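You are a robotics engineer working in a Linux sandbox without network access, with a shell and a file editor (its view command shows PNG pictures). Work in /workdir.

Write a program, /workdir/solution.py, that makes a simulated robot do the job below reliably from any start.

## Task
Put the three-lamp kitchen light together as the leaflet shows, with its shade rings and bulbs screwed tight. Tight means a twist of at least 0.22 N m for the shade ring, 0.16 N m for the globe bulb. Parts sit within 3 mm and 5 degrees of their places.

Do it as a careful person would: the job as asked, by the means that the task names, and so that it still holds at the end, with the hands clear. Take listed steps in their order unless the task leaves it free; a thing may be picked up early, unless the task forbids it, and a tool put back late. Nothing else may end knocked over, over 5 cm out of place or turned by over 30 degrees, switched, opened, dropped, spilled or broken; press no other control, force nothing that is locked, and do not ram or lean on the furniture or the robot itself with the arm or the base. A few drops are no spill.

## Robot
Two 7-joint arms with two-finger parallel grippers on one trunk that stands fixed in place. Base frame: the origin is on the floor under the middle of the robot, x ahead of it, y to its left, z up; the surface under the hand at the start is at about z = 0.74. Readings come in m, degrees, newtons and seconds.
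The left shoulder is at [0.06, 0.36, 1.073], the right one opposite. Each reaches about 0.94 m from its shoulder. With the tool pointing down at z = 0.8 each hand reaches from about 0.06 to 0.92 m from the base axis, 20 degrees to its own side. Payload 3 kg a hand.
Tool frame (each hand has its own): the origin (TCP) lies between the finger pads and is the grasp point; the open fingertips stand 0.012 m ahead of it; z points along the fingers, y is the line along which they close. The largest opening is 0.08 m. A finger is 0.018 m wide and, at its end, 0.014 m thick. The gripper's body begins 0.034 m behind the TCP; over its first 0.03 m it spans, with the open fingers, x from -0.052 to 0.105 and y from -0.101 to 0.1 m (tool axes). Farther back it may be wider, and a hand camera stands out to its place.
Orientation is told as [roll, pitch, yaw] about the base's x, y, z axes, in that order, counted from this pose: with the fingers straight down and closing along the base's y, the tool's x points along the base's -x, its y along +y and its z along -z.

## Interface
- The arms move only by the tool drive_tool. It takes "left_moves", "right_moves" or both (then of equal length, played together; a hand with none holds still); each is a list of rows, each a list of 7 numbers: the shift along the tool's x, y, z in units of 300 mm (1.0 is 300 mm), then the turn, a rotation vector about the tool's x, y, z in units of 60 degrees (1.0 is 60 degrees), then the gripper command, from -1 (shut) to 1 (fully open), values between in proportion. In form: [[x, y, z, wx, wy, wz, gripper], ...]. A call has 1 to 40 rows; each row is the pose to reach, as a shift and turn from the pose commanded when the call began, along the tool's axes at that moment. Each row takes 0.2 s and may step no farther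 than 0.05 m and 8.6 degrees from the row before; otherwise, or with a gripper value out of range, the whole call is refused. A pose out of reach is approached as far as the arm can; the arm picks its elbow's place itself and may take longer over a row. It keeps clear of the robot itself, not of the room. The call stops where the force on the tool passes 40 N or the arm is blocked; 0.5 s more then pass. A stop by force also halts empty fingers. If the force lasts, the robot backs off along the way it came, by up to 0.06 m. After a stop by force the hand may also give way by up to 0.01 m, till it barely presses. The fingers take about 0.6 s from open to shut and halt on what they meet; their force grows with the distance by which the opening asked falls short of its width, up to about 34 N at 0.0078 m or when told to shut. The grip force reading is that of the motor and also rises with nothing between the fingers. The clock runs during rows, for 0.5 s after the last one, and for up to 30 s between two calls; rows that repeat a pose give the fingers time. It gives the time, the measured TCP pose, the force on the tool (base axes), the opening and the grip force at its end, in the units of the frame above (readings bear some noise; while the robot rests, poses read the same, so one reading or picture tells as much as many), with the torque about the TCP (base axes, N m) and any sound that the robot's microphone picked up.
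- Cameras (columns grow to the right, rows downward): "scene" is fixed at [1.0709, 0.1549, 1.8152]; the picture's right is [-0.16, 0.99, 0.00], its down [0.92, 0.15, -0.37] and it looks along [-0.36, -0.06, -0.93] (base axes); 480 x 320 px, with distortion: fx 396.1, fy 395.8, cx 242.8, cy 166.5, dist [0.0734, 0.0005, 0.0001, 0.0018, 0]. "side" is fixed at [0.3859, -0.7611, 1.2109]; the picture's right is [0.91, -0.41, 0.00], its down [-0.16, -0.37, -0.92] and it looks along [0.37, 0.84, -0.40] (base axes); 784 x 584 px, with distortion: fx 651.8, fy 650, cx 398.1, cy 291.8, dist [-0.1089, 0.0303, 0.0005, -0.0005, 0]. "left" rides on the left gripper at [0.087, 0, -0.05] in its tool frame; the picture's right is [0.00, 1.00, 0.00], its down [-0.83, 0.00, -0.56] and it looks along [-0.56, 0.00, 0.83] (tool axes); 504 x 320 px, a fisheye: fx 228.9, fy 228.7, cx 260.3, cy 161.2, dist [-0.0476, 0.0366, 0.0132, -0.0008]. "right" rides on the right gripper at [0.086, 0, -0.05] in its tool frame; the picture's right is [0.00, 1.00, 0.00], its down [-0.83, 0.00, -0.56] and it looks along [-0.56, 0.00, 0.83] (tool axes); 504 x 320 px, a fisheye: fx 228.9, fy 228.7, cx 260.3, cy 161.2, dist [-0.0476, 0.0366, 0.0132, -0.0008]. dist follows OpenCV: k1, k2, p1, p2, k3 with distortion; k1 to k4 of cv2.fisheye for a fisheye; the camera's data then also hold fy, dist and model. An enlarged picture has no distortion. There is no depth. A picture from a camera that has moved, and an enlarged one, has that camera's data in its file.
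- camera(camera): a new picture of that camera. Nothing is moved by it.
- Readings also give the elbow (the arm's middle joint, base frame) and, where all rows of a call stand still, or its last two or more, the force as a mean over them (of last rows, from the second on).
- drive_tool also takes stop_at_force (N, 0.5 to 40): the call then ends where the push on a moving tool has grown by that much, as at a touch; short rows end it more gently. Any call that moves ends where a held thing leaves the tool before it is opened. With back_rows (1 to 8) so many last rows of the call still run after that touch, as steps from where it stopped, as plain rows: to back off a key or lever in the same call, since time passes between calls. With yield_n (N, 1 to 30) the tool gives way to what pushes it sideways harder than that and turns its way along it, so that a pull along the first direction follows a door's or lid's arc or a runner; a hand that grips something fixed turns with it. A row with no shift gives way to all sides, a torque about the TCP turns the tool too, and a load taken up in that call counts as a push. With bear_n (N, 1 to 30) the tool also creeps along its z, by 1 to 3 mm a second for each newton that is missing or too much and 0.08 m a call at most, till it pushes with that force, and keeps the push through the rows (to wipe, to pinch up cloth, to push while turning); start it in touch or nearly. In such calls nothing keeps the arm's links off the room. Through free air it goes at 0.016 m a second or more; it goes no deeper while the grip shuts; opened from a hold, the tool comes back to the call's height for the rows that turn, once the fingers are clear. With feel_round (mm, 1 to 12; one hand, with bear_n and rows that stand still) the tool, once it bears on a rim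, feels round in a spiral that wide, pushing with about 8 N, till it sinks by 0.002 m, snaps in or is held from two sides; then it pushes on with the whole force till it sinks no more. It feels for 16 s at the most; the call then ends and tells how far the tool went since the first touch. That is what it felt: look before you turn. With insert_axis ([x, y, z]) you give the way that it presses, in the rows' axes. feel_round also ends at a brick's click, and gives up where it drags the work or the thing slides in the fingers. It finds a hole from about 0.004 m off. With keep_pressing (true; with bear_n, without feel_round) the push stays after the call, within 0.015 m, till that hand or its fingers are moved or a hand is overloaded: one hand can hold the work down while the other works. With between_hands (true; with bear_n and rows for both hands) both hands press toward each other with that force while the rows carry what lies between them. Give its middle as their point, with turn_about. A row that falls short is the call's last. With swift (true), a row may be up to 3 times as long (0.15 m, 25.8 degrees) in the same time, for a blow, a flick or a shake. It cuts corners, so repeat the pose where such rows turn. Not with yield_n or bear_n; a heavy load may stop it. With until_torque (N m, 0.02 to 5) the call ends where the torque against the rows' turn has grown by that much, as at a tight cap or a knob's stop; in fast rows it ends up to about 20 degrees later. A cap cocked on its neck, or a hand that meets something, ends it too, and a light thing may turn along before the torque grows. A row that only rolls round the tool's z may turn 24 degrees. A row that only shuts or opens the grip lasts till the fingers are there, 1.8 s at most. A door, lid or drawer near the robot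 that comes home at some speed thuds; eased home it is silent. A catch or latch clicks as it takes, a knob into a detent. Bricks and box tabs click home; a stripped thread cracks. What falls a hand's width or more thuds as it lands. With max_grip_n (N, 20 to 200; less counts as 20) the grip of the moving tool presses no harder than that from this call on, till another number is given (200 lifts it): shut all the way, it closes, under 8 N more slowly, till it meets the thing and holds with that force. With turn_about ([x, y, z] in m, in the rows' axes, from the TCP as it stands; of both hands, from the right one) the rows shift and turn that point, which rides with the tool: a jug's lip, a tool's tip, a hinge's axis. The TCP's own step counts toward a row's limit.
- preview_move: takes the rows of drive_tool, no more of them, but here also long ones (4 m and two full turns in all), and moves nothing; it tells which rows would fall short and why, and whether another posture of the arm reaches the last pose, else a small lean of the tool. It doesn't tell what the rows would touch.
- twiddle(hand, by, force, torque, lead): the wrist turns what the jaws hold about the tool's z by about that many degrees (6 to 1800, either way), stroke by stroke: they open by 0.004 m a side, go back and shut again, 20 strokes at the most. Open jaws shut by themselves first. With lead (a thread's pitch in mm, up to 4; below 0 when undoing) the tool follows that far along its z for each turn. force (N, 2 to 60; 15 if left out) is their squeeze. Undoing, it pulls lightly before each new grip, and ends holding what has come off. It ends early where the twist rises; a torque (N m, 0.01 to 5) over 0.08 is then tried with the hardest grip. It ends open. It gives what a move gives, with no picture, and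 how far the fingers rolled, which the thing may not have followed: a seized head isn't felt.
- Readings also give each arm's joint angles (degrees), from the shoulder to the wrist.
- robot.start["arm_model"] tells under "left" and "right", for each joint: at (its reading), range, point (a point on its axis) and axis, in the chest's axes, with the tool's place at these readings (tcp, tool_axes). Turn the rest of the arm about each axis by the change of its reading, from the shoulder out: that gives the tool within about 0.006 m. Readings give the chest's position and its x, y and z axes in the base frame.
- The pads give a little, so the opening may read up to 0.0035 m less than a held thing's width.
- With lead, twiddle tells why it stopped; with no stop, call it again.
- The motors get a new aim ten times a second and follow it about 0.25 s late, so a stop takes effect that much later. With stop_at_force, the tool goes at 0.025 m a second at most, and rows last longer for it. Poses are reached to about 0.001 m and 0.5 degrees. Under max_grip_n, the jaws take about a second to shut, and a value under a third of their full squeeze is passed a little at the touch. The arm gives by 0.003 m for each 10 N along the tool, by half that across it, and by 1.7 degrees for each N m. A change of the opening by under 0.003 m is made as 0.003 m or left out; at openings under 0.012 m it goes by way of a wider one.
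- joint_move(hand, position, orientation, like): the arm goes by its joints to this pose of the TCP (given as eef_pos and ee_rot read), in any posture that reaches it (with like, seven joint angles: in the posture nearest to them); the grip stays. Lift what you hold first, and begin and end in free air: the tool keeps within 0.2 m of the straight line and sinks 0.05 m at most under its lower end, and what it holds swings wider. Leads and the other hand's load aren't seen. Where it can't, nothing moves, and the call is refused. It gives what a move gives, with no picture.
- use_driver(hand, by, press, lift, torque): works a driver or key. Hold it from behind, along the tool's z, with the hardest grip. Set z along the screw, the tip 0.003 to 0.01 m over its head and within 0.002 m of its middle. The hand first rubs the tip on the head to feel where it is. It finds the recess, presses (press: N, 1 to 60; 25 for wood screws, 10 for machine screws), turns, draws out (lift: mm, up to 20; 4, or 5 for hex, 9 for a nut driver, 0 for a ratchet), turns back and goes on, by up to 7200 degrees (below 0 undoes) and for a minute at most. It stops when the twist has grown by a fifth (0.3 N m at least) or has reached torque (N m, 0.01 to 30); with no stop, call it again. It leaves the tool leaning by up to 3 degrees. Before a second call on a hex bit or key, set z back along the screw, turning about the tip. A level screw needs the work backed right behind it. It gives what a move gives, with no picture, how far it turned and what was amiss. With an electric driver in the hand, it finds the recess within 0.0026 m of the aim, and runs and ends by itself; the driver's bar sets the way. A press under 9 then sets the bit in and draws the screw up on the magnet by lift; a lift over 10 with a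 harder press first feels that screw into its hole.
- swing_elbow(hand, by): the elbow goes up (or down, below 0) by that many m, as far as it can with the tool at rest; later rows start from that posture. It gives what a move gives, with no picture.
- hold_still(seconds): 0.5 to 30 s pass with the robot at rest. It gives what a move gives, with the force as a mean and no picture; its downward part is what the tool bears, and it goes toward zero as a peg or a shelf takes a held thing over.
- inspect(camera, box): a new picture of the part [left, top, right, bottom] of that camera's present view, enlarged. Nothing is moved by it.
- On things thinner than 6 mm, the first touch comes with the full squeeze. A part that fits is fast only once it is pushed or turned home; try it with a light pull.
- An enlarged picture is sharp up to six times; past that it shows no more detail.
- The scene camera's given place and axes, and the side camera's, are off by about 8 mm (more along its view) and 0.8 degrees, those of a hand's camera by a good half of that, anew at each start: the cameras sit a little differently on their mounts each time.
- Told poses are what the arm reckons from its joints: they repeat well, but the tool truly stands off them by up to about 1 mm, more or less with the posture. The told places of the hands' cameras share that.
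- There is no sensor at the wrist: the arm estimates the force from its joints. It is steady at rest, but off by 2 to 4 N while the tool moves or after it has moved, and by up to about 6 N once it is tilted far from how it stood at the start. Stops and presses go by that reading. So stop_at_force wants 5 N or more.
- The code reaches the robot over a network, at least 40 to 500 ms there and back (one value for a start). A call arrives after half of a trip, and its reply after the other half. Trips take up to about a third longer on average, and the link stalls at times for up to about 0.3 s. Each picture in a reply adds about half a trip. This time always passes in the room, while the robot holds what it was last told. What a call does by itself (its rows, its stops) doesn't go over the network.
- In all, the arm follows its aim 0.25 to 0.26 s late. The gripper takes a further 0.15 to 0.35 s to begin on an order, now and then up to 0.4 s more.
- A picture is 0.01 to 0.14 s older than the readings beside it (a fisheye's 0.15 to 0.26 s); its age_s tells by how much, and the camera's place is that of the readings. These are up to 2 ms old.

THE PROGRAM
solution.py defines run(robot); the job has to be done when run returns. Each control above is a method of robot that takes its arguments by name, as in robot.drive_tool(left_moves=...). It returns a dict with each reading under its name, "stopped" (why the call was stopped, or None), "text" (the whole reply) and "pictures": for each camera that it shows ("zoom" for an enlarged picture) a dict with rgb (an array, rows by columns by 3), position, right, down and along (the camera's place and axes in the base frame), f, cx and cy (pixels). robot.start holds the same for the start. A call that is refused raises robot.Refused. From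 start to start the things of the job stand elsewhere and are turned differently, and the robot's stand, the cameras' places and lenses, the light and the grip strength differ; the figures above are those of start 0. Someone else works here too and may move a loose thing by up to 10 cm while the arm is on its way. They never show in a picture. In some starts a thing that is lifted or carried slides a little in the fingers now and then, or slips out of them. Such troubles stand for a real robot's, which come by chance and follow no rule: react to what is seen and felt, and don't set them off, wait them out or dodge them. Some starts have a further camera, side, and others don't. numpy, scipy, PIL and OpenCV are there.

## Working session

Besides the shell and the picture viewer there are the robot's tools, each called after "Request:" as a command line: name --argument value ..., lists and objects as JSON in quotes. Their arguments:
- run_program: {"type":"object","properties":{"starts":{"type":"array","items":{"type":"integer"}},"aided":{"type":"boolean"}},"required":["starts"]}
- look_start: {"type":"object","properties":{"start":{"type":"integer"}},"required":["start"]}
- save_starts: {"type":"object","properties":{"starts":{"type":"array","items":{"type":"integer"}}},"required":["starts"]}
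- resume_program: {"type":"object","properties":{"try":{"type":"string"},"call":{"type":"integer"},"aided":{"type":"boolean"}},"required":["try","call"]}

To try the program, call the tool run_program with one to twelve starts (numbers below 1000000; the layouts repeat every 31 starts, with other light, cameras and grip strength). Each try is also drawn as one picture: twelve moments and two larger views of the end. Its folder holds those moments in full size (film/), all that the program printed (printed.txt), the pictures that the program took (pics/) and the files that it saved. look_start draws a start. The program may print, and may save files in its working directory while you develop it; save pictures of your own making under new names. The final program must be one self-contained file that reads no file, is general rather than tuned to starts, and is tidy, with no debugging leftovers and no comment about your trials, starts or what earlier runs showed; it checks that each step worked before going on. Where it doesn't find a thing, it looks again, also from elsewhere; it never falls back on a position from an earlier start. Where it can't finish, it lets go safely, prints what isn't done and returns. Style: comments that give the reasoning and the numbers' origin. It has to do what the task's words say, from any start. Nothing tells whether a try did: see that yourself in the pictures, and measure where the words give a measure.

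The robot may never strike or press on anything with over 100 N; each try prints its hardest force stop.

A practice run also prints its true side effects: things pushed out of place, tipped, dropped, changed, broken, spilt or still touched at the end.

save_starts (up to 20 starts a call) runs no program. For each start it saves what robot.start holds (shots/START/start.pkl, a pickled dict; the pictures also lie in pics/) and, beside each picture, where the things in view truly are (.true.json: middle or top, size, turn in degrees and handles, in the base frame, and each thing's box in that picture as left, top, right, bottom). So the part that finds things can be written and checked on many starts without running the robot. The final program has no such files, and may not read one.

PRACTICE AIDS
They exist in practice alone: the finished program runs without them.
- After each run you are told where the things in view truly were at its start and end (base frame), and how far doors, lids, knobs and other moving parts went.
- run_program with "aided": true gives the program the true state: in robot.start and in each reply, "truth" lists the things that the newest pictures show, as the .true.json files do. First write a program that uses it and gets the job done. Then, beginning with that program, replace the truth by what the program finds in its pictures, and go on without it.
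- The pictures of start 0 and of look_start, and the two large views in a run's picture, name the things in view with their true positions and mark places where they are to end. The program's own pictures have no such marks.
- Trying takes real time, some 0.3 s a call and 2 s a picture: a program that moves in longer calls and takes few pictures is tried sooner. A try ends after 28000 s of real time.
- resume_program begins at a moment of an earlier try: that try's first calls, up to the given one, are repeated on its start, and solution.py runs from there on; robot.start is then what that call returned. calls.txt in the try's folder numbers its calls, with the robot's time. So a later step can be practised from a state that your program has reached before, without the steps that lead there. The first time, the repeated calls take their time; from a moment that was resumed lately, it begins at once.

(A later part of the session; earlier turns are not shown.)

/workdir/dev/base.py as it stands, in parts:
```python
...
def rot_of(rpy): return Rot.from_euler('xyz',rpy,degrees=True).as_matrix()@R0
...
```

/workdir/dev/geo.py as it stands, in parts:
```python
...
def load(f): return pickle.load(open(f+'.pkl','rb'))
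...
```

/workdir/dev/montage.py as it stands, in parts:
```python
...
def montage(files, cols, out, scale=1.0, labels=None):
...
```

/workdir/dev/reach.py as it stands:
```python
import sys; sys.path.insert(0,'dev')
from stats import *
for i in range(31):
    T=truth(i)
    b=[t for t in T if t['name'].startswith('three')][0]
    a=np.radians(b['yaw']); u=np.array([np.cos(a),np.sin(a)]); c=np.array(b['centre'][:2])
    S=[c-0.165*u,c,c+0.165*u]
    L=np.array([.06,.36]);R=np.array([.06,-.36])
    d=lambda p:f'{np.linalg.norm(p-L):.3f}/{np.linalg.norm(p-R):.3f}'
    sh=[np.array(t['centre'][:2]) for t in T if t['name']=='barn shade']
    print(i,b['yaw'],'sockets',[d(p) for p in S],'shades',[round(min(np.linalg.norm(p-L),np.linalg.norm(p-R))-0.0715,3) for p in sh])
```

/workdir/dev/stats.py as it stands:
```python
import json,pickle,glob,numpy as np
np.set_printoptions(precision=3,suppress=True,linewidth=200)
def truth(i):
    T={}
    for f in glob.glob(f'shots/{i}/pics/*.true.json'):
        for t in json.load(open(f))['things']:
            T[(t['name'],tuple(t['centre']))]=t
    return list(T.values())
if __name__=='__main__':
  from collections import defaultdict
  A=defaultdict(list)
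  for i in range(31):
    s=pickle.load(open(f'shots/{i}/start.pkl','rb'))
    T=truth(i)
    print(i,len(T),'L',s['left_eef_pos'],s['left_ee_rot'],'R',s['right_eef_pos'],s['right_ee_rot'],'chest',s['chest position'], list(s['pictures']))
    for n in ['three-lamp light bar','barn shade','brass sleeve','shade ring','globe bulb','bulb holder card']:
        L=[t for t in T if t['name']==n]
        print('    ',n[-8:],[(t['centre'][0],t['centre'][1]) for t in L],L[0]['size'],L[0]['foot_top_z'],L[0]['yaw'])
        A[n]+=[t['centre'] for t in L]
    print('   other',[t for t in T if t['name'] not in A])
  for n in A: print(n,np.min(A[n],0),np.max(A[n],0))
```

View /workdir/start0/pics/000_scene.png

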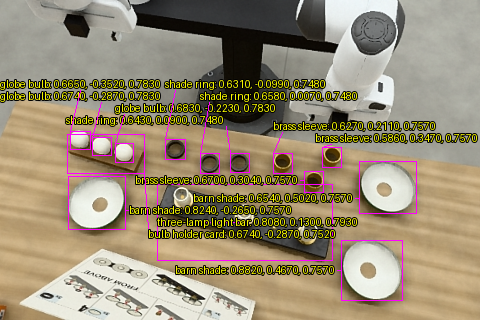

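```bash
cd /workdir && cat dev/montage.py && python3 dev/reach.py && ls runs/011_start17 runs/011_start17/pics | head -60
```

```text
import sys, cv2, numpy as np
def montage(files, cols, out, scale=1.0, labels=None):
    ims=[]
    for i,f in enumerate(files):
        im=cv2.imread(f) if isinstance(f,str) else f
        if im is None: im=np.zeros((100,100,3),np.uint8)
        if scale!=1: im=cv2.resize(im,None,fx=scale,fy=scale,interpolation=cv2.INTER_AREA if scale<1 else cv2.INTER_CUBIC)
        im=im.copy()
        if labels: cv2.putText(im,str(labels[i]),(4,16),cv2.FONT_HERSHEY_SIMPLEX,0.55,(0,0,255),2)
        ims.append(im)
    h=max(i.shape[0] for i in ims); w=max(i.shape[1] for i in ims)
    rows=(len(ims)+cols-1)//cols
    M=np.zeros((rows*h,cols*w,3),np.uint8)
    for k,im in enumerate(ims):
        r,c=divmod(k,cols); M[r*h:r*h+im.shape[0],c*w:c*w+im.shape[1]]=im
    cv2.imwrite(out,M)
0 -97.0 sockets ['0.771/1.009', '0.783/0.894', '0.828/0.798'] shades [np.float64(0.539), np.float64(0.757), np.float64(0.698)]
1 -75.0 sockets ['0.732/0.975', '0.805/0.913', '0.903/0.878'] shades [np.float64(0.543), np.float64(0.811), np.float64(0.712)]
2 -83.0 sockets ['0.734/0.983', '0.784/0.899', '0.864/0.839'] shades [np.float64(0.526), np.float64(0.723), np.float64(0.774)]
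3 -79.0 sockets ['0.704/0.932', '0.774/0.860', '0.870/0.815'] shades [np.float64(0.532), np.float64(0.717), np.float64(0.653)]
4 -80.0 sockets ['0.745/0.981', '0.807/0.907', '0.894/0.859'] shades [np.float64(0.556), np.float64(0.774), np.float64(0.644)]
5 -92.0 sockets ['0.740/0.948', '0.778/0.848', '0.846/0.770'] shades [np.float64(0.516), np.float64(0.755), np.float64(0.706)]
6 -90.0 sockets ['0.753/0.988', '0.787/0.889', '0.852/0.812'] shades [np.float64(0.54), np.float64(0.814), np.float64(0.743)]
7 -87.0 sockets ['0.706/0.911', '0.762/0.821', '0.847/0.758'] shades [np.float64(0.553), np.float64(0.744), np.float64(0.711)]
8 -91.0 sockets ['0.770/0.993', '0.803/0.894', '0.866/0.817'] shades [np.float64(0.542), np.float64(0.759), np.float64(0.785)]
9 -86.0 sockets ['0.711/0.960', '0.756/0.867', '0.833/0.798'] shades [np.float64(0.551), np.float64(0.8), np.float64(0.711)]
10 -99.0 sockets ['0.756/0.952', '0.775/0.838', '0.828/0.743'] shades [np.float64(0.531), np.float64(0.752), np.float64(0.648)]
11 -107.0 sockets ['0.816/1.045', '0.797/0.913', '0.811/0.793'] shades [np.float64(0.532), np.float64(0.698), np.float64(0.782)]
12 -86.0 sockets ['0.734/0.984', '0.777/0.892', '0.850/0.823'] shades [np.float64(0.533), np.float64(0.728), np.float64(0.775)]
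13 -87.0 sockets ['0.704/0.968', '0.744/0.870', '0.815/0.795'] shades [np.float64(0.548), np.float64(0.715), np.float64(0.686)]
14 -93.0 sockets ['0.722/0.922', '0.761/0.819', '0.832/0.739'] shades [np.float64(0.541), np.float64(0.754), np.float64(0.712)]
15 -75.0 sockets ['0.733/0.973', '0.807/0.912', '0.905/0.877'] shades [np.float64(0.545), np.float64(0.783), np.float64(0.726)]
16 -94.0 sockets ['0.750/0.984', '0.773/0.875', '0.830/0.787'] shades [np.float64(0.559), np.float64(0.728), np.float64(0.691)]
17 -97.0 sockets ['0.734/0.976', '0.748/0.859', '0.797/0.761'] shades [np.float64(0.532), np.float64(0.725), np.float64(0.749)]
18 -96.0 sockets ['0.762/0.962', '0.788/0.854', '0.847/0.767'] shades [np.float64(0.538), np.float64(0.801), np.float64(0.683)]
19 -89.0 sockets ['0.709/0.967', '0.744/0.865', '0.811/0.785'] shades [np.float64(0.541), np.float64(0.795), np.float64(0.684)]
20 -93.0 sockets ['0.736/0.982', '0.760/0.874', '0.818/0.785'] shades [np.float64(0.542), np.float64(0.751), np.float64(0.717)]
21 -82.0 sockets ['0.734/0.935', '0.800/0.861', '0.893/0.814'] shades [np.float64(0.52), np.float64(0.726), np.float64(0.729)]
22 -81.0 sockets ['0.736/0.959', '0.799/0.884', '0.888/0.835'] shades [np.float64(0.553), np.float64(0.808), np.float64(0.772)]
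23 -94.0 sockets ['0.737/0.982', '0.758/0.871', '0.814/0.781'] shades [np.float64(0.525), np.float64(0.758), np.float64(0.72)]
24 -90.0 sockets ['0.702/0.958', '0.736/0.854', '0.803/0.771'] shades [np.float64(0.531), np.float64(0.796), np.float64(0.735)]
25 -93.0 sockets ['0.750/0.943', '0.788/0.842', '0.856/0.765'] shades [np.float64(0.546), np.float64(0.756), np.float64(0.758)]
26 -94.0 sockets ['0.766/1.004', '0.787/0.896', '0.840/0.808'] shades [np.float64(0.545), np.float64(0.715), np.float64(0.717)]
27 -82.0 sockets ['0.734/0.940', '0.799/0.865', '0.891/0.817'] shades [np.float64(0.535), np.float64(0.785), np.float64(0.686)]
28 -81.0 sockets ['0.730/0.972', '0.788/0.894', '0.875/0.841'] shades [np.float64(0.537), np.float64(0.82), np.float64(0.713)]
29 -83.0 sockets ['0.697/0.951', '0.751/0.864', '0.835/0.802'] shades [np.float64(0.534), np.float64(0.753), np.float64(0.718)]
30 -91.0 sockets ['0.739/0.960', '0.775/0.860', '0.843/0.782'] shades [np.float64(0.54), np.float64(0.746), np.float64(0.802)]
runs/011_start17:
bulb.pkl
bulb.png
bulb_done.pkl
bulb_done.png
bulb_free.pkl
bulb_free.png
bulb_grip.pkl
bulb_grip.png
bulb_on.pkl
bulb_on.png
bulb_over.pkl
bulb_over.png
bulb_side.pkl
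bulb_side.png
calls.txt
film
film.png
pics
printed.txt
scene.pkl
scene.png
sock.pkl
sock.png
solution.py

runs/011_start17/pics:
000_left.json
000_left.png
000_right.json
000_right.png
000_scene.json
000_scene.png
000_side.json
000_side.png
006_scene.json
006_scene.png
012_zoom.json
012_zoom.png
018_zoom.json
018_zoom.png
023_zoom.json
023_zoom.png
030_zoom.json
030_zoom.png
031_zoom.json
031_zoom.png
033_zoom.json
033_zoom.png
036_zoom.json
036_zoom.png
040_zoom.json
040_zoom.png
082_zoom.json
082_zoom.png
```

```bash
cd /workdir && mkdir -p tmp && python3 -c "
import sys; sys.path.insert(0,'dev')
from montage import montage
montage([f'shots/{i}/pics/000_scene.png' for i in range(1,21)],4,'tmp/m.png',0.85,list(range(1,21)))
" ; ls shots/1/pics; grep -il drop runs/*/printed.txt; grep -i -h "side effect" -A3 runs/*/printed.txt | head
```

```text
000_left.json
000_left.png
000_left.true.json
000_right.json
000_right.png
000_right.true.json
000_scene.json
000_scene.png
000_scene.true.json
000_side.json
000_side.png
000_side.true.json
```

View /workdir/tmp/m.png

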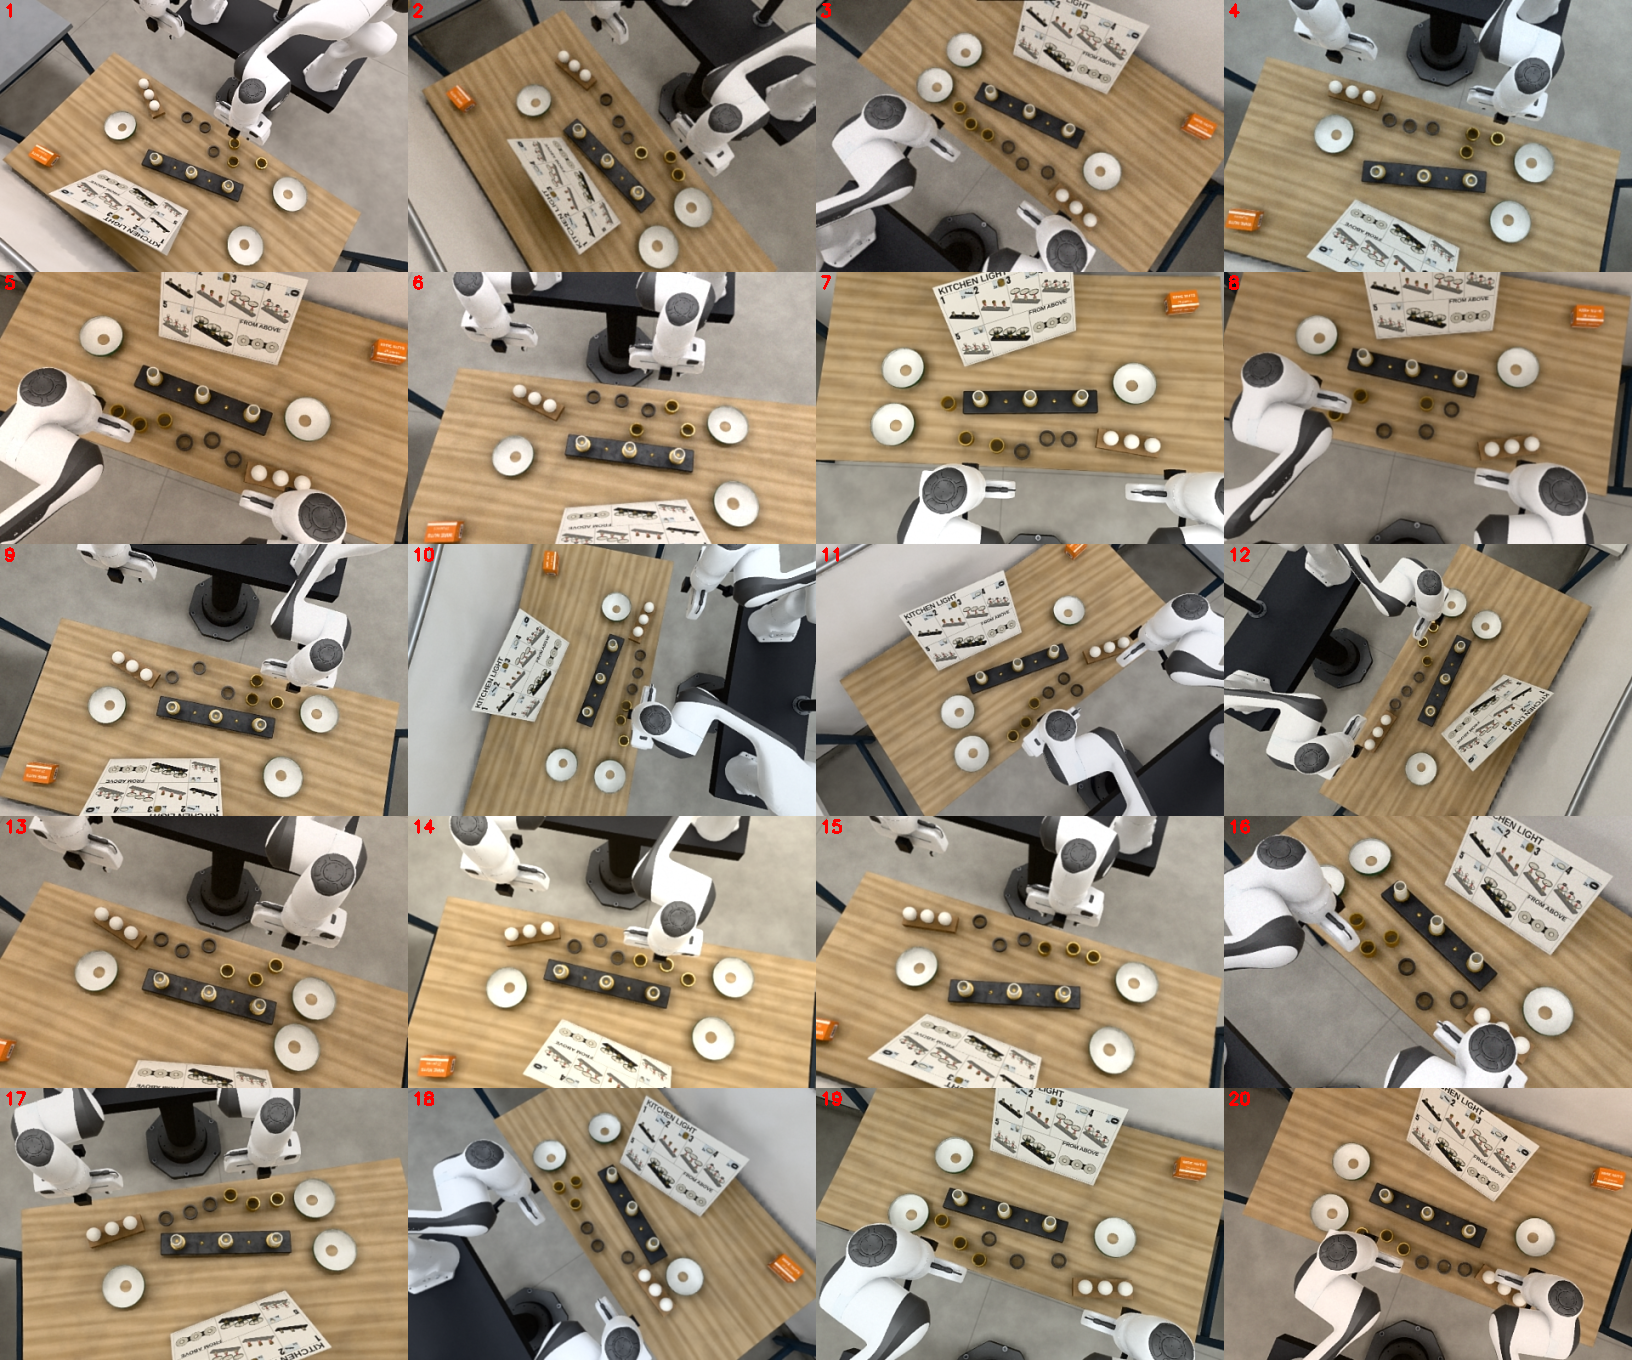

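```bash
cd /workdir && python3 -c "
import sys; sys.path.insert(0,'dev')
from montage import montage
L=['005_start0/cal0','005_start0/sleeve','005_start0/sleeve_held','006_start0/sleeve_over','005_start0/shade','006_start0/shade_over','007_start0/ring','008_start0/ring_over','011_start17/bulb','011_start17/bulb_over','011_start17/bulb_side','011_start17/bulb_done']
montage(['runs/'+f+'.png' for f in L],4,'tmp/m.png',0.75,[f.split('/')[1] for f in L])
"
```

```text
(no output)
```

View /workdir/tmp/m.png

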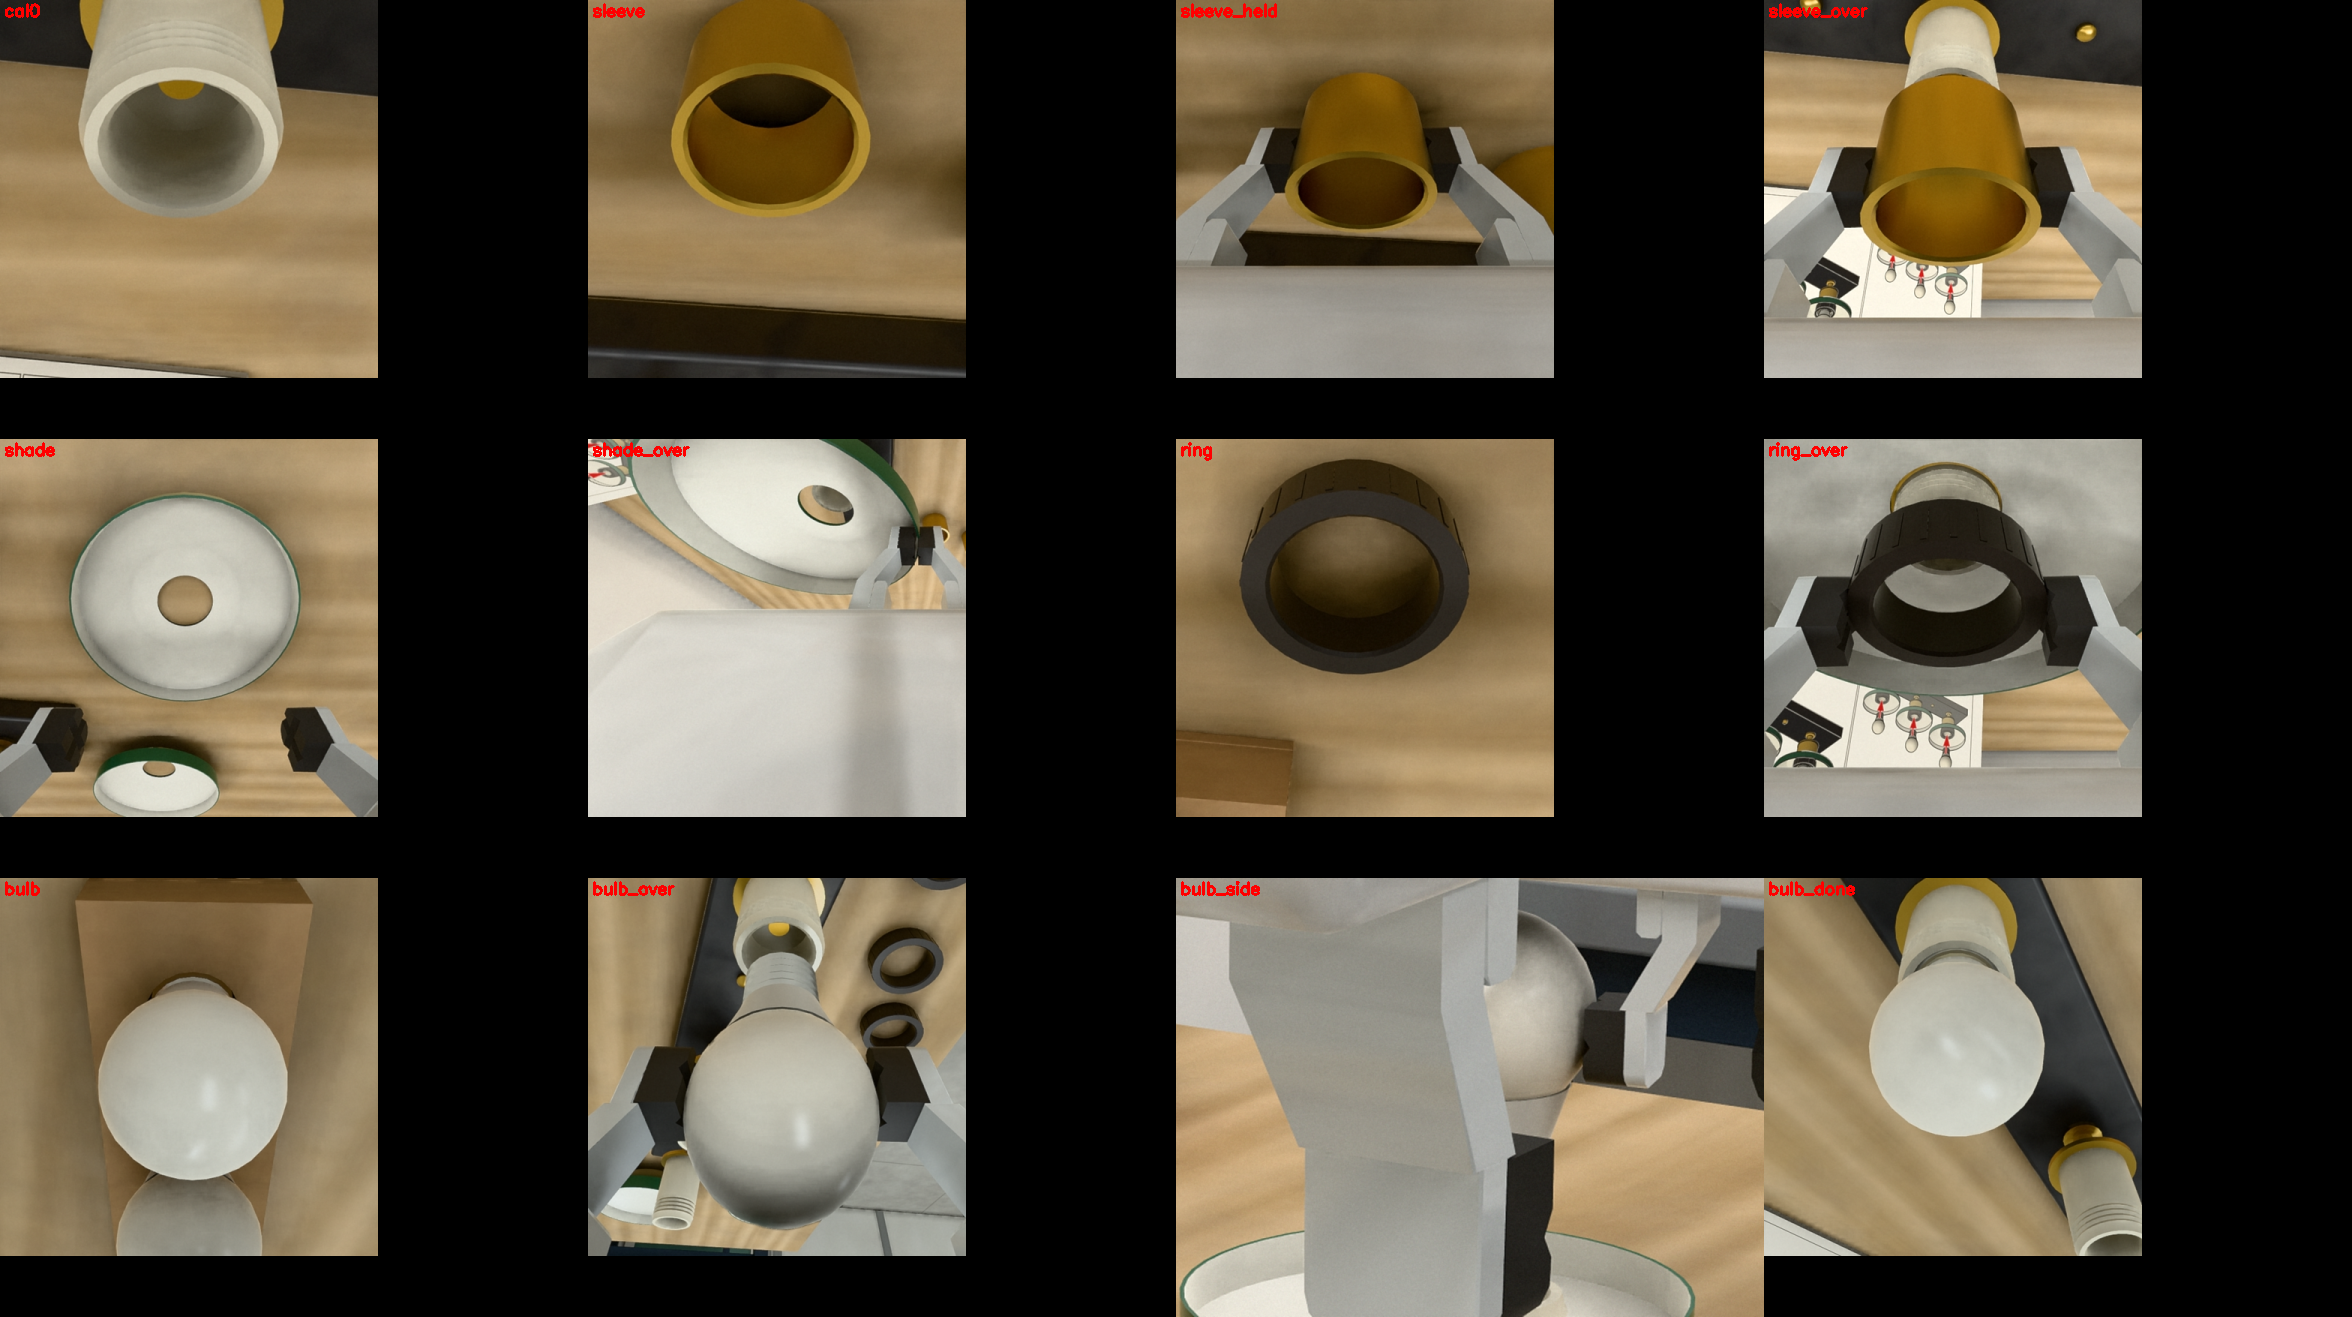

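```bash
cd /workdir && python3 -c "
import sys; sys.path.insert(0,'dev')
from montage import montage
I=[2,8,11,14,18,22]
montage([f'shots/{i}/pics/000_{h}.png' for i in I for h in ('left','right')],4,'tmp/m.png',0.85,[f'{i}{h}' for i in I for h in 'LR'])
import pickle
for i in I:
    s=pickle.load(open(f'shots/{i}/start.pkl','rb')); print(i,s['left_eef_pos'],s['left_ee_rot'],s['right_eef_pos'],s['chest position'])
print(s['arm_model']['left']); print(s['arm_model']['right']['joints'][6] if 'joints' in s['arm_model']['right'] else s['arm_model']['right'])
print({k:(v if k!='rgb' else v.shape) for k,v in s['pictures']['left'].items()})
"
```

```text
2 [0.5996, 0.3028, 1.0099] [0.0, -0.1, 0.0] [0.5582, -0.2092, 1.0182] [-0.0, 0.0002, 1.073]
8 [0.6126, 0.3064, 1.0315] [0.0, 0.0, 0.0] [0.5093, -0.2208, 1.092] [-0.0001, -0.0002, 1.073]
11 [0.5255, 0.2255, 1.0136] [0.0, 0.0, 0.0] [0.5616, -0.1731, 1.0449] [0.0001, -0.0, 1.073]
14 [0.6568, 0.2029, 1.0405] [0.0, 0.0, 0.0] [0.5648, -0.2175, 1.0855] [-0.0, 0.0, 1.073]
18 [0.4892, 0.2268, 1.0454] [0.0, 0.0, -0.1] [0.504, -0.2471, 0.9983] [0.0001, 0.0001, 1.0731]
22 [0.4862, 0.2162, 1.0613] [0.0, 0.0, 0.0] [0.5147, -0.2572, 1.0119] [0.0001, -0.0001, 1.0729]
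{'at': [9.86, -16.29, 8.37, 137.74, 2.75, 58.4, 16.48], 'range': [[-164.0, 164.0], [-99.0, 99.0], [-164.0, 164.0], [6.0, 174.0], [-164.0, 164.0], [-33.0, 179.0], [-209.0, 119.0]], 'point': [[0.06, 0.36, 0.0], [0.06, 0.36, 0.0], [-0.0273, 0.3752, 0.3033], [0.0478, 0.3499, 0.3262], [0.4018, 0.2412, 0.1953], [0.4018, 0.2412, 0.1953], [0.4862, 0.2162, 0.0883]], 'axis': [[0.0, 0.0, -1.0], [0.1713, 0.9852, 0.0], [0.2763, -0.048, -0.9599], [0.3072, 0.9508, 0.0408], [-0.8169, 0.2414, 0.5238], [0.2834, 0.959, -0.0001], [-0.0002, 0.0001, 1.0]], 'slides': [False, False, False, False, False, False, False], 'tcp': [0.4862, 0.2162, -0.0117], 'tool_axes': [[-1.0, -0.0003, -0.0002], [-0.0003, 1.0, -0.0001], [0.0002, -0.0001, -1.0]]}
{'at': [7.64, -9.57, 5.04, 138.77, 1.1, 50.91, 11.83], 'range': [[-164.0, 164.0], [-99.0, 99.0], [-164.0, 164.0], [6.0, 174.0], [-164.0, 164.0], [-33.0, 179.0], [-209.0, 119.0]], 'point': [[0.06, -0.36, 0.0], [0.06, -0.36, 0.0], [0.0079, -0.367, 0.3116], [0.0873, -0.349, 0.3253], [0.429, -0.2753, 0.1463], [0.429, -0.2753, 0.1463], [0.5149, -0.2571, 0.039]], 'axis': [[0.0, 0.0, 1.0], [-0.1329, 0.9911, 0.0], [-0.1647, -0.0221, 0.9861], [-0.2183, 0.9758, -0.0146], [0.7578, 0.16, -0.6325], [-0.2064, 0.9785, 0.0003], [-0.0025, -0.0003, -1.0]], 'slides': [False, False, False, False, False, False, False], 'tcp': [0.5146, -0.2572, -0.061], 'tool_axes': [[-1.0, -0.0014, 0.0025], [-0.0014, 1.0, -0.0003], [-0.0025, -0.0003, -1.0]]}
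{'position': array([0.3991, 0.2163, 1.1116]), 'right': array([-2.e-04,  1.e+00, -3.e-04]), 'down': array([8.261e-01, 3.000e-04, 5.635e-01]), 'along': array([ 5.635e-01, -1.000e-04, -8.261e-01]), 'f': 228.9, 'cx': 260.3, 'cy': 161.2, 'fy': 228.7, 'dist': array([-0.0476,  0.0366,  0.0132, -0.0008]), 'model': 'fisheye', 'age_s': 0.208, 'rgb': (320, 504, 3)}
```

View /workdir/tmp/m.png

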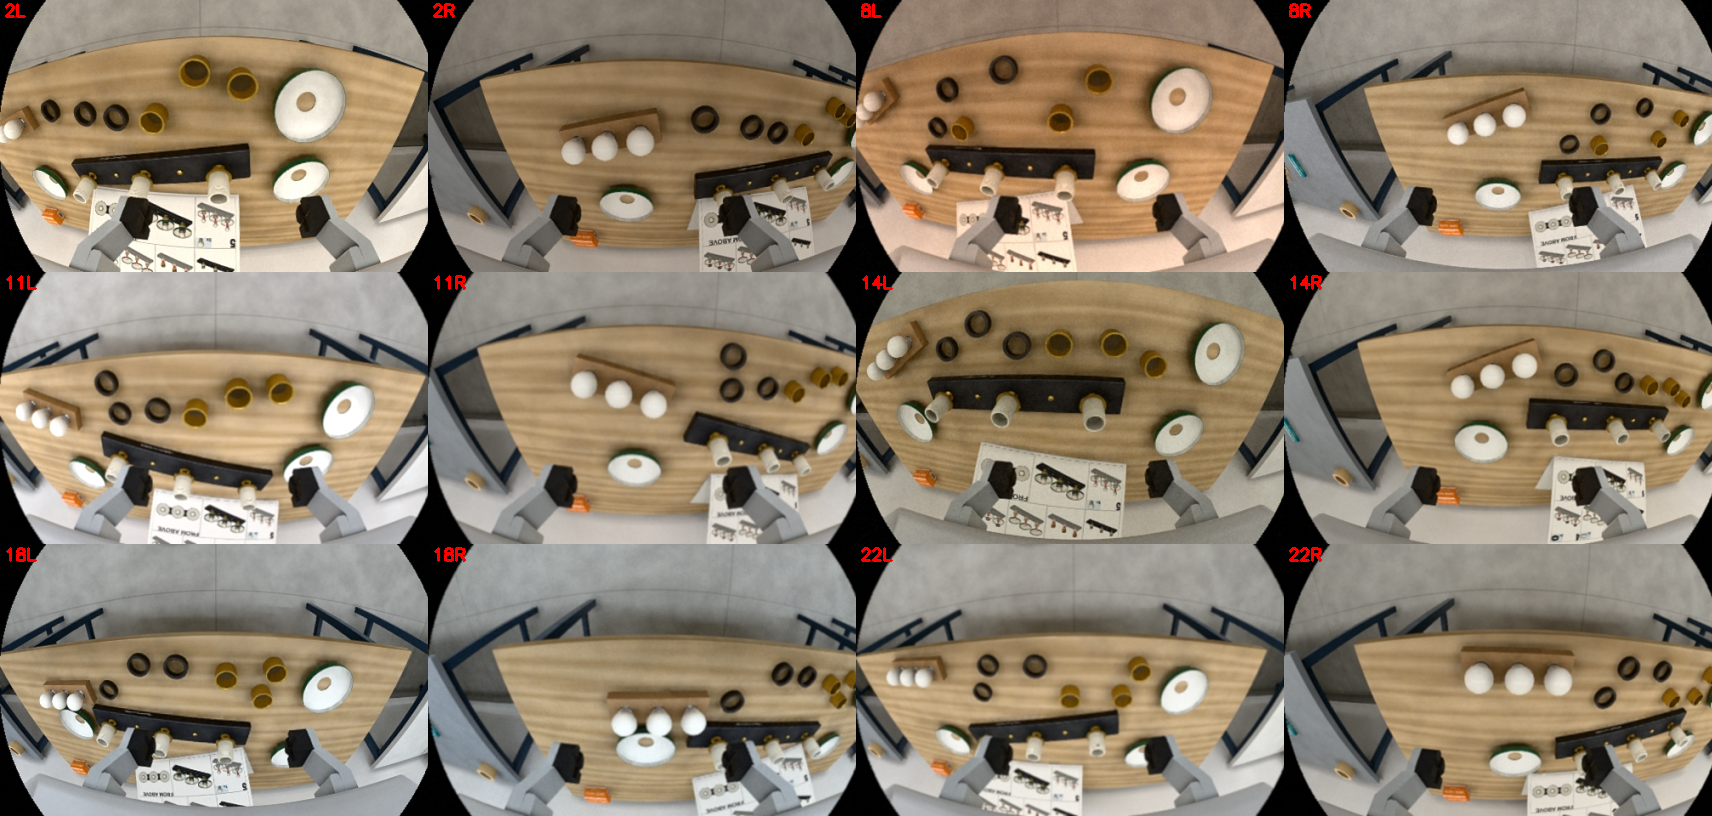

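```bash
mkdir -p /workdir/src && cd /workdir && cat > src/a_head.py <<'EOF'
"""Assemble the three-lamp kitchen light: sleeves, shades, shade rings, bulbs."""
import itertools
from collections import namedtuple

import cv2
import numpy as np
from scipy.ndimage import gaussian_filter1d, maximum_filter
from scipy.optimize import least_squares, linear_sum_assignment
from scipy.spatial.transform import Rotation

X, Y, Z = np.eye(3)
MM = 0.001
TABLE = 0.74


def unit(v):
    return v / np.maximum(np.linalg.norm(v, axis=-1, keepdims=True), 1e-12)


def turn(vector):
    """Rotation matrix of a rotation vector in degrees."""
    return Rotation.from_rotvec(vector, degrees=True).as_matrix()


def at(place, z):
    return np.array([place[0], place[1], z], float)


def apart(a, b):
    """Distance seen from above."""
    return np.linalg.norm(np.asarray(a)[..., :2] - np.asarray(b)[..., :2], axis=-1)


def angle(a, b):
    return np.degrees(np.arccos(np.clip(a @ b, -1, 1)))

EOF
cat > src/b_see.py <<'EOF'

# ---------------------------------------------------------------- seeing

# All parts are turned about an axis. An outline is given in mm from the part's foot:
# circles as (radius, height, the way its end face looks, whether it is an outer edge),
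# walls as (radius, height, radius, height), and a ball as (radius, height).
Shape = namedtuple("Shape", "circles walls ball")
SHAPES = {
    "socket": Shape([(15.4, 0, 1, False), (18.0, 0, 1, False)], [], None),
    "sleeve": Shape([(24, 35, 1, True), (21.1, 35, 1, False), (24, 0, -1, True), (21.1, 0, -1, False)],
                    [(24, 0, 24, 35)], None),
    "ring": Shape([(26.6, 16, 1, True), (20.5, 16, 1, False), (26.6, 0, -1, True), (20.5, 0, -1, False)],
                  [(26.6, 0, 26.6, 16)], None),
    "shade": Shape([(71.8, 34, 1, True), (20.6, 2, 1, False)], [], None),
    "bulb": Shape([(12.5, 4, -1, True), (19.0, 39.0, 0, True)], [(13, 5, 13, 20), (14, 25, 19, 39)], (23.5, 53.5)),
}


def outline(shape, foot, axis, eye):
    """Points on the edges of a part that face the eye, and for each a direction across the edge."""
    height = (eye - foot) @ axis
    toward = unit(eye - foot - height * axis + 1e-9 * X)
    off, aside = (eye - foot) @ toward, np.cross(axis, toward)

    def radial(a):
        return np.outer(np.cos(a), toward) + np.outer(np.sin(a), aside)

    around = (np.arange(48) + 0.5) * np.pi / 24
    points, across = [], []
    for r, z, end, outer in shape.circles:
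        out = radial(around)
        p = foot + (r * out + z * axis) * MM
        seen = (end * (height - z * MM) > 0) | (outer & (off * np.cos(around) > r * MM))
        points.append(p[seen])
        across.append(unit(np.cross(np.cross(axis, out), p - eye))[seen])
    for r0, z0, r1, z1 in shape.walls:
        slope = (r1 - r0) / (z1 - z0)
        cosine = (r0 * MM + slope * (height - z0 * MM)) / max(off, 1e-6)
        if abs(cosine) < 1:
            for out in radial(np.arccos(cosine) * np.array([1, -1])):
                t = np.linspace(0.1, 0.9, int((z1 - z0) / 3))[:, None]
                points.append(foot + ((r0 + t * (r1 - r0)) * out + (z0 + t * (z1 - z0)) * axis) * MM)
                across.append(np.tile(unit(out - slope * axis), (len(t), 1)))
    points, across = np.vstack(points), np.vstack(across)
    if shape.ball:
        r, middle = shape.ball[0] * MM, foot + shape.ball[1] * MM * axis
        rays = unit(points - eye)
        hidden = ((np.linalg.norm(np.cross(middle - eye, rays), axis=1) < r)
                  & ((points - middle) @ unit(eye - middle) < 0))
        sine, sight = r / np.linalg.norm(eye - middle), unit(eye - middle)
        out = sine * sight + np.sqrt(1 - sine ** 2) * (
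            np.outer(np.cos(around), np.cross(aside, sight)) + np.outer(np.sin(around), aside))
        out = out[out @ axis > -0.55]  # below that the neck begins
        points, across = np.vstack([points[~hidden], middle + r * out]), np.vstack([across[~hidden], out])
    return points, across


class View:
    """A picture together with the place and axes (right, down, along) of its camera."""

    def __init__(self, picture, eye=None, axes=None):
        self.lens = picture
        self.eye = np.array(picture["position"]) if eye is None else eye
        self.axes = np.array([picture[k] for k in ("right", "down", "along")]) if axes is None else axes
        # On a log scale, light and colour cast only add a constant; the 20 keeps grain in black low.
        self.log = cv2.GaussianBlur(np.log(picture["rgb"].astype(np.float32) + 20), (0, 0), 0.8)
        self.slope = [cv2.Sobel(self.log, -1, *d, scale=1 / 8) for d in ((1, 0), (0, 1))]

    def project(self, points):
        x, y, z = np.moveaxis((points - self.eye) @ self.axes.T, -1, 0)
        lens = self.lens
        if lens.get("model") == "fisheye":
            r = np.hypot(x, y) + 1e-12
            t = np.minimum(np.arctan2(r, z), 1.5)
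            gain = t * (1 + sum(k * t ** (2 * i + 2) for i, k in enumerate(lens["dist"]))) / r
            x, y = x * gain, y * gain
        else:
            x, y = x / np.maximum(z, 1e-3), y / np.maximum(z, 1e-3)
            if lens.get("model") == "radial":
                k1, k2, p1, p2, k3 = lens["dist"]
                rr = np.minimum(x * x + y * y, 2)
                gain = 1 + k1 * rr + k2 * rr ** 2 + k3 * rr ** 3
                x, y = (x * gain + 2 * p1 * x * y + p2 * (rr + 2 * x * x),
                        y * gain + 2 * p2 * x * y + p1 * (rr + 2 * y * y))
        return np.stack([lens["cx"] + lens["f"] * x, lens["cy"] + lens.get("fy", lens["f"]) * y], -1)

    @staticmethod
    def sample(image, pixels, outside=0):
        pixels = pixels.astype(np.float32)
        return cv2.remap(image, pixels[..., 0], pixels[..., 1], cv2.INTER_LINEAR, borderValue=(outside,) * 3)

    def shows(self, pixels):
        return np.all((pixels > 2) & (pixels < np.array(self.log.shape[1::-1]) - 3), axis=-1)

    def edges(self, pixels, normals, reach):
        """Strength (0 to 1) of edges square to each normal, at whole pixel steps along it."""
        line = pixels[:, None] + normals[:, None] * np.arange(-reach, reach + 1)[:, None]
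        gx, gy = (self.sample(s, line) for s in self.slope)
        nx, ny = normals.T[:, :, None, None]
        g = np.maximum(np.linalg.norm(gx * nx + gy * ny, axis=2) - np.linalg.norm(gx * ny - gy * nx, axis=2), 0)
        return g / (g + 0.04)


Fit = namedtuple("Fit", "foot axis support pixels")


def fit(view, kind, foot, axis=Z, shifts=(), turns=(), pivot=None):
    """Lay a part's outline on the edges of a picture.

    The part may shift by up to each of `shifts` (vectors, m) and turn about `pivot` by up to each of
    `turns` (rotation vectors, degrees). The whole range is searched before refining, since rims lie
    only 2 to 3 mm apart. `support` is the share of the outline that then lies on an edge.
    """
    foot, axis = np.array(foot, float), np.array(axis, float)
    pivot = foot if pivot is None else pivot
    shift = np.array([*shifts, *[0 * Z] * len(turns)], float)
    spin = np.array([*[0 * Z] * len(shifts), *turns], float)
    total = np.zeros(len(shift))
    for span in (1, 0.4, 0, 0, 0):
        points, across = outline(SHAPES[kind], foot, axis, view.eye)
        pixels = view.project(points)
        inside = view.shows(pixels)
        if inside.mean() < 0.5:
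            return Fit(foot, axis, 0.0, pixels[:0])
        points, across, pixels = points[inside], across[inside], pixels[inside]
        normals = view.project(points + MM * across) - pixels
        scale = np.linalg.norm(normals, axis=1)  # pixels per mm
        normals /= scale[:, None]
        motion = shift[:, None] + np.cross(np.radians(spin)[:, None], points - pivot)
        effect = (motion * across).sum(2) * scale / MM  # pixels across each edge, per freedom
        if span:
            size = span * np.sqrt((effect ** 2).mean(1))
            step = 1.0
            while np.prod(2 * np.round(size / step) + 1) > 12000:
                step *= 1.15
            tries = np.array(list(itertools.product(
                *[np.linspace(-span, span, 2 * n + 1) if n else [0] for n in np.round(size / step).astype(int)])))
            reach = int(min(span * np.abs(effect).sum(0).max(), 150)) + 3
            strength = gaussian_filter1d(view.edges(pixels, normals, reach), step / 2, axis=1)
            index = np.clip(np.rint(tries @ effect) + reach, 0, 2 * reach).astype(int)
            score = strength[np.arange(len(points)), index].mean(1) - 0.01 * ((tries + total) ** 2).sum(1)
            move = tries[score.argmax()]
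        else:
            strength = view.edges(pixels, normals, 4)
            rows, k = np.arange(len(points)), strength[:, 1:-1].argmax(1) + 1
            before, peak, after = (strength[rows, k + d] for d in (-1, 0, 1))
            found = (peak > 0.3) & (peak >= before) & (peak >= after)
            offset = k - 4 + np.clip(0.5 * (after - before) / np.maximum(2 * peak - before - after, 1e-6), -1, 1)
            slack = np.maximum(0.25 * scale, 0.6)  # the parts are made of flat facets, 0.2 mm off round
            weight = found * peak / (1 + (offset / slack) ** 2) / slack ** 2
            move = np.linalg.solve((effect * weight) @ effect.T + np.eye(len(shift)),
                                   (effect * weight) @ offset - total)
        total += move
        rotation = turn(move @ spin)
        foot, axis = pivot + rotation @ (foot - pivot) + move @ shift, rotation @ axis
    good = found & (np.abs(offset - move @ effect) < 1.5 * slack)
    return Fit(foot, axis, good.mean(), (pixels + normals * offset[:, None])[good])

EOF
cat > dev/t1.py <<'EOF'
import sys,pickle,time; sys.path.insert(0,'dev')
exec(open('src/a_head.py').read()); exec(open('src/b_see.py').read())
from base import rot_of
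from montage import montage
np.set_printoptions(precision=4,suppress=True,linewidth=200)
def load(f): return pickle.load(open(f+'.pkl','rb'))
def mk(f,x,h='left',mount=None):
    p,s=load(f); R=rot_of(s[h+'_ee_rot']); t=np.array(s[h+'_eef_pos'])
    ax=np.array([p[k] for k in('right','down','along')])@turn(R@x[3:6]).T
    return View(p,t+R@(mount+x[:3]*MM),ax),t,R
def draw(v,kind,f,big=1):
    im=np.ascontiguousarray(v.lens['rgb'][...,::-1]); 
    if big!=1: im=cv2.resize(im,None,fx=big,fy=big,interpolation=cv2.INTER_CUBIC)
    P,_=outline(SHAPES[kind],f.foot,f.axis,v.eye)
    for u in v.project(P): cv2.circle(im,tuple(np.rint(((u+.5)*big-.5)*16).astype(int).tolist()),20,(0,0,255),-1,cv2.LINE_AA,4)
    for u in f.pixels: cv2.circle(im,tuple(np.rint(((u+.5)*big-.5)*16).astype(int).tolist()),14,(0,255,0),-1,cv2.LINE_AA,4)
    return im
if __name__=='__main__':
    d='runs/005_start0/'; M=np.array([.775,.159,.845]); mount=np.array([.087,0,-.05]); x=np.zeros(6)
    obs=[]
    for k in range(9):
        v,t,R=mk(d+f'cal{k}',x,mount=mount); t0=time.time()
        f=fit(v,'socket',M,shifts=[.012*X,.012*Y,.012*unit(M-v.eye)]); print(k,(f.foot-M)*1e3,f.support,time.time()-t0)
        obs.append((f.foot,v.eye,R))
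    def res(x):
        o=[]
        for c,e,R in obs:
            q=e+R@x[:3]*MM+turn(R@x[3:6])@(c-e)-at(M[:2]+x[6:8]*MM,.845); n=unit(c-e)
            o.append((q-0.7*n*(q@n))/MM)
        return np.concatenate(o)
    s=least_squares(res,np.zeros(8)); print(s.x,s.fun.reshape(-1,3)); pickle.dump(s.x,open('tmp/cal0b.pkl','wb'))
    x=s.x; ims=[]
    for name,kind,foot in [('005_start0/cal0','socket',M),('005_start0/sleeve','sleeve',[.627,.211,.74]),('005_start0/shade','shade',[.654,.502,.74]),('007_start0/ring','ring',None)]:
        v,t,R=mk('runs/'+name,x,mount=mount)
        if foot is None: foot=v.eye+v.axes[2]*(.75-v.eye[2])/v.axes[2][2]; foot[2]=.74
        f=fit(v,kind,foot,shifts=[.008*X,.008*Y]); g=fit(v,kind,f.foot,shifts=[.003*X,.003*Y,.003*Z],turns=[3*X,3*Y]); print(name,t,f.foot,f.support,g.foot,g.axis,g.support); ims.append(draw(v,kind,f))
    for name,kind,dz in [('005_start0/sleeve_held','sleeve',.026),('006_start0/sleeve_over','sleeve',.026),('008_start0/ring_over','ring',.0205),('006_start0/shade_over','shade',.035)]:
        v,t,R=mk('runs/'+name,x,mount=mount); foot=t+dz*R[:,2]-(kind=='shade')*.0715*R[:,1]
        f=fit(v,kind,foot,-R[:,2],shifts=[.005*R[:,0],.001*R[:,1],.005*R[:,2]],turns=[6*R[:,1],2*R[:,0]],pivot=t); print(name,R.T@(f.foot-t),R.T@f.axis,f.support); ims.append(draw(v,kind,f))
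    montage(ims,4,'tmp/m.png')
EOF
python3 dev/t1.py
```

```text
0 [-3.5984 -0.682  -5.203 ] 0.9583333333333334 0.03952908515930176
1 [ 1.0241 -3.8136 -5.8135] 0.9583333333333334 0.028134822845458984
2 [-0.5389  3.9771 -5.2764] 0.96875 0.023346424102783203
3 [ 4.1215  1.8708 -5.7738] 0.96875 0.02636241912841797
4 [-3.6574 -0.9461 -5.3392] 0.96875 0.026452064514160156
5 [-3.9668 -0.8017 -5.0645] 0.9895833333333334 0.02304673194885254
6 [-3.3999 -0.8926 -5.6433] 0.96875 0.02404308319091797
7 [-3.7132 -0.6154 -5.3704] 0.9583333333333334 0.03385043144226074
8 [-3.7884 -0.4251 -5.2251] 0.9791666666666666 0.023407697677612305
[-3.9698  1.2004 -5.0821  0.075  -0.1705  0.2429  0.7375 -0.0643] [[-0.0105  0.0981  0.0513]
 [ 0.2491  0.2368 -0.0687]
 [ 0.1193 -0.0469  0.0569]
 [-0.1166 -0.127  -0.1142]
 [-0.1287 -0.1074 -0.0746]
 [-0.1002 -0.1187  0.0581]
 [-0.1218 -0.0645 -0.1479]
 [ 0.0049  0.0911 -0.0221]
 [-0.0342  0.1102  0.1267]]
005_start0/cal0 [0.7753 0.1589 0.8904] [0.7758 0.159  0.845 ] 0.9583333333333334 [0.7755 0.159  0.8454] [0.0047 0.0015 1.    ] 0.9583333333333334
005_start0/sleeve [0.6268 0.2104 0.8195] [0.6267 0.2111 0.74  ] 0.8484848484848485 [0.6275 0.211  0.7393] [-0.0082  0.0036  1.    ] 0.9621212121212122
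005_start0/shade [0.6539 0.5017 0.8602] [0.6541 0.5014 0.74  ] 0.5 [0.6551 0.5013 0.7375] [0.0016 0.0014 1.    ] 1.0
007_start0/ring [ 0.5829 -0.1618  0.8105] [ 0.583 -0.163  0.74 ] 0.7380952380952381 [ 0.5822 -0.1632  0.7413] [-0.001   0.0003  1.    ] 0.9112903225806451
005_start0/sleeve_held [ 0.0001 -0.0002  0.0231] [ 0.0072  0.0016 -1.    ] 0.8623188405797102
006_start0/sleeve_over [-0.0004 -0.0003  0.0261] [ 0.0018  0.0105 -0.9999] 0.8985507246376812
008_start0/ring_over [ 0.0002 -0.0002  0.0203] [ 0.017   0.0059 -0.9998] 0.7983870967741935
006_start0/shade_over [ 0.0033 -0.0704  0.0365] [ 0.0109 -0.0213 -0.9997] 0.8522727272727273
```

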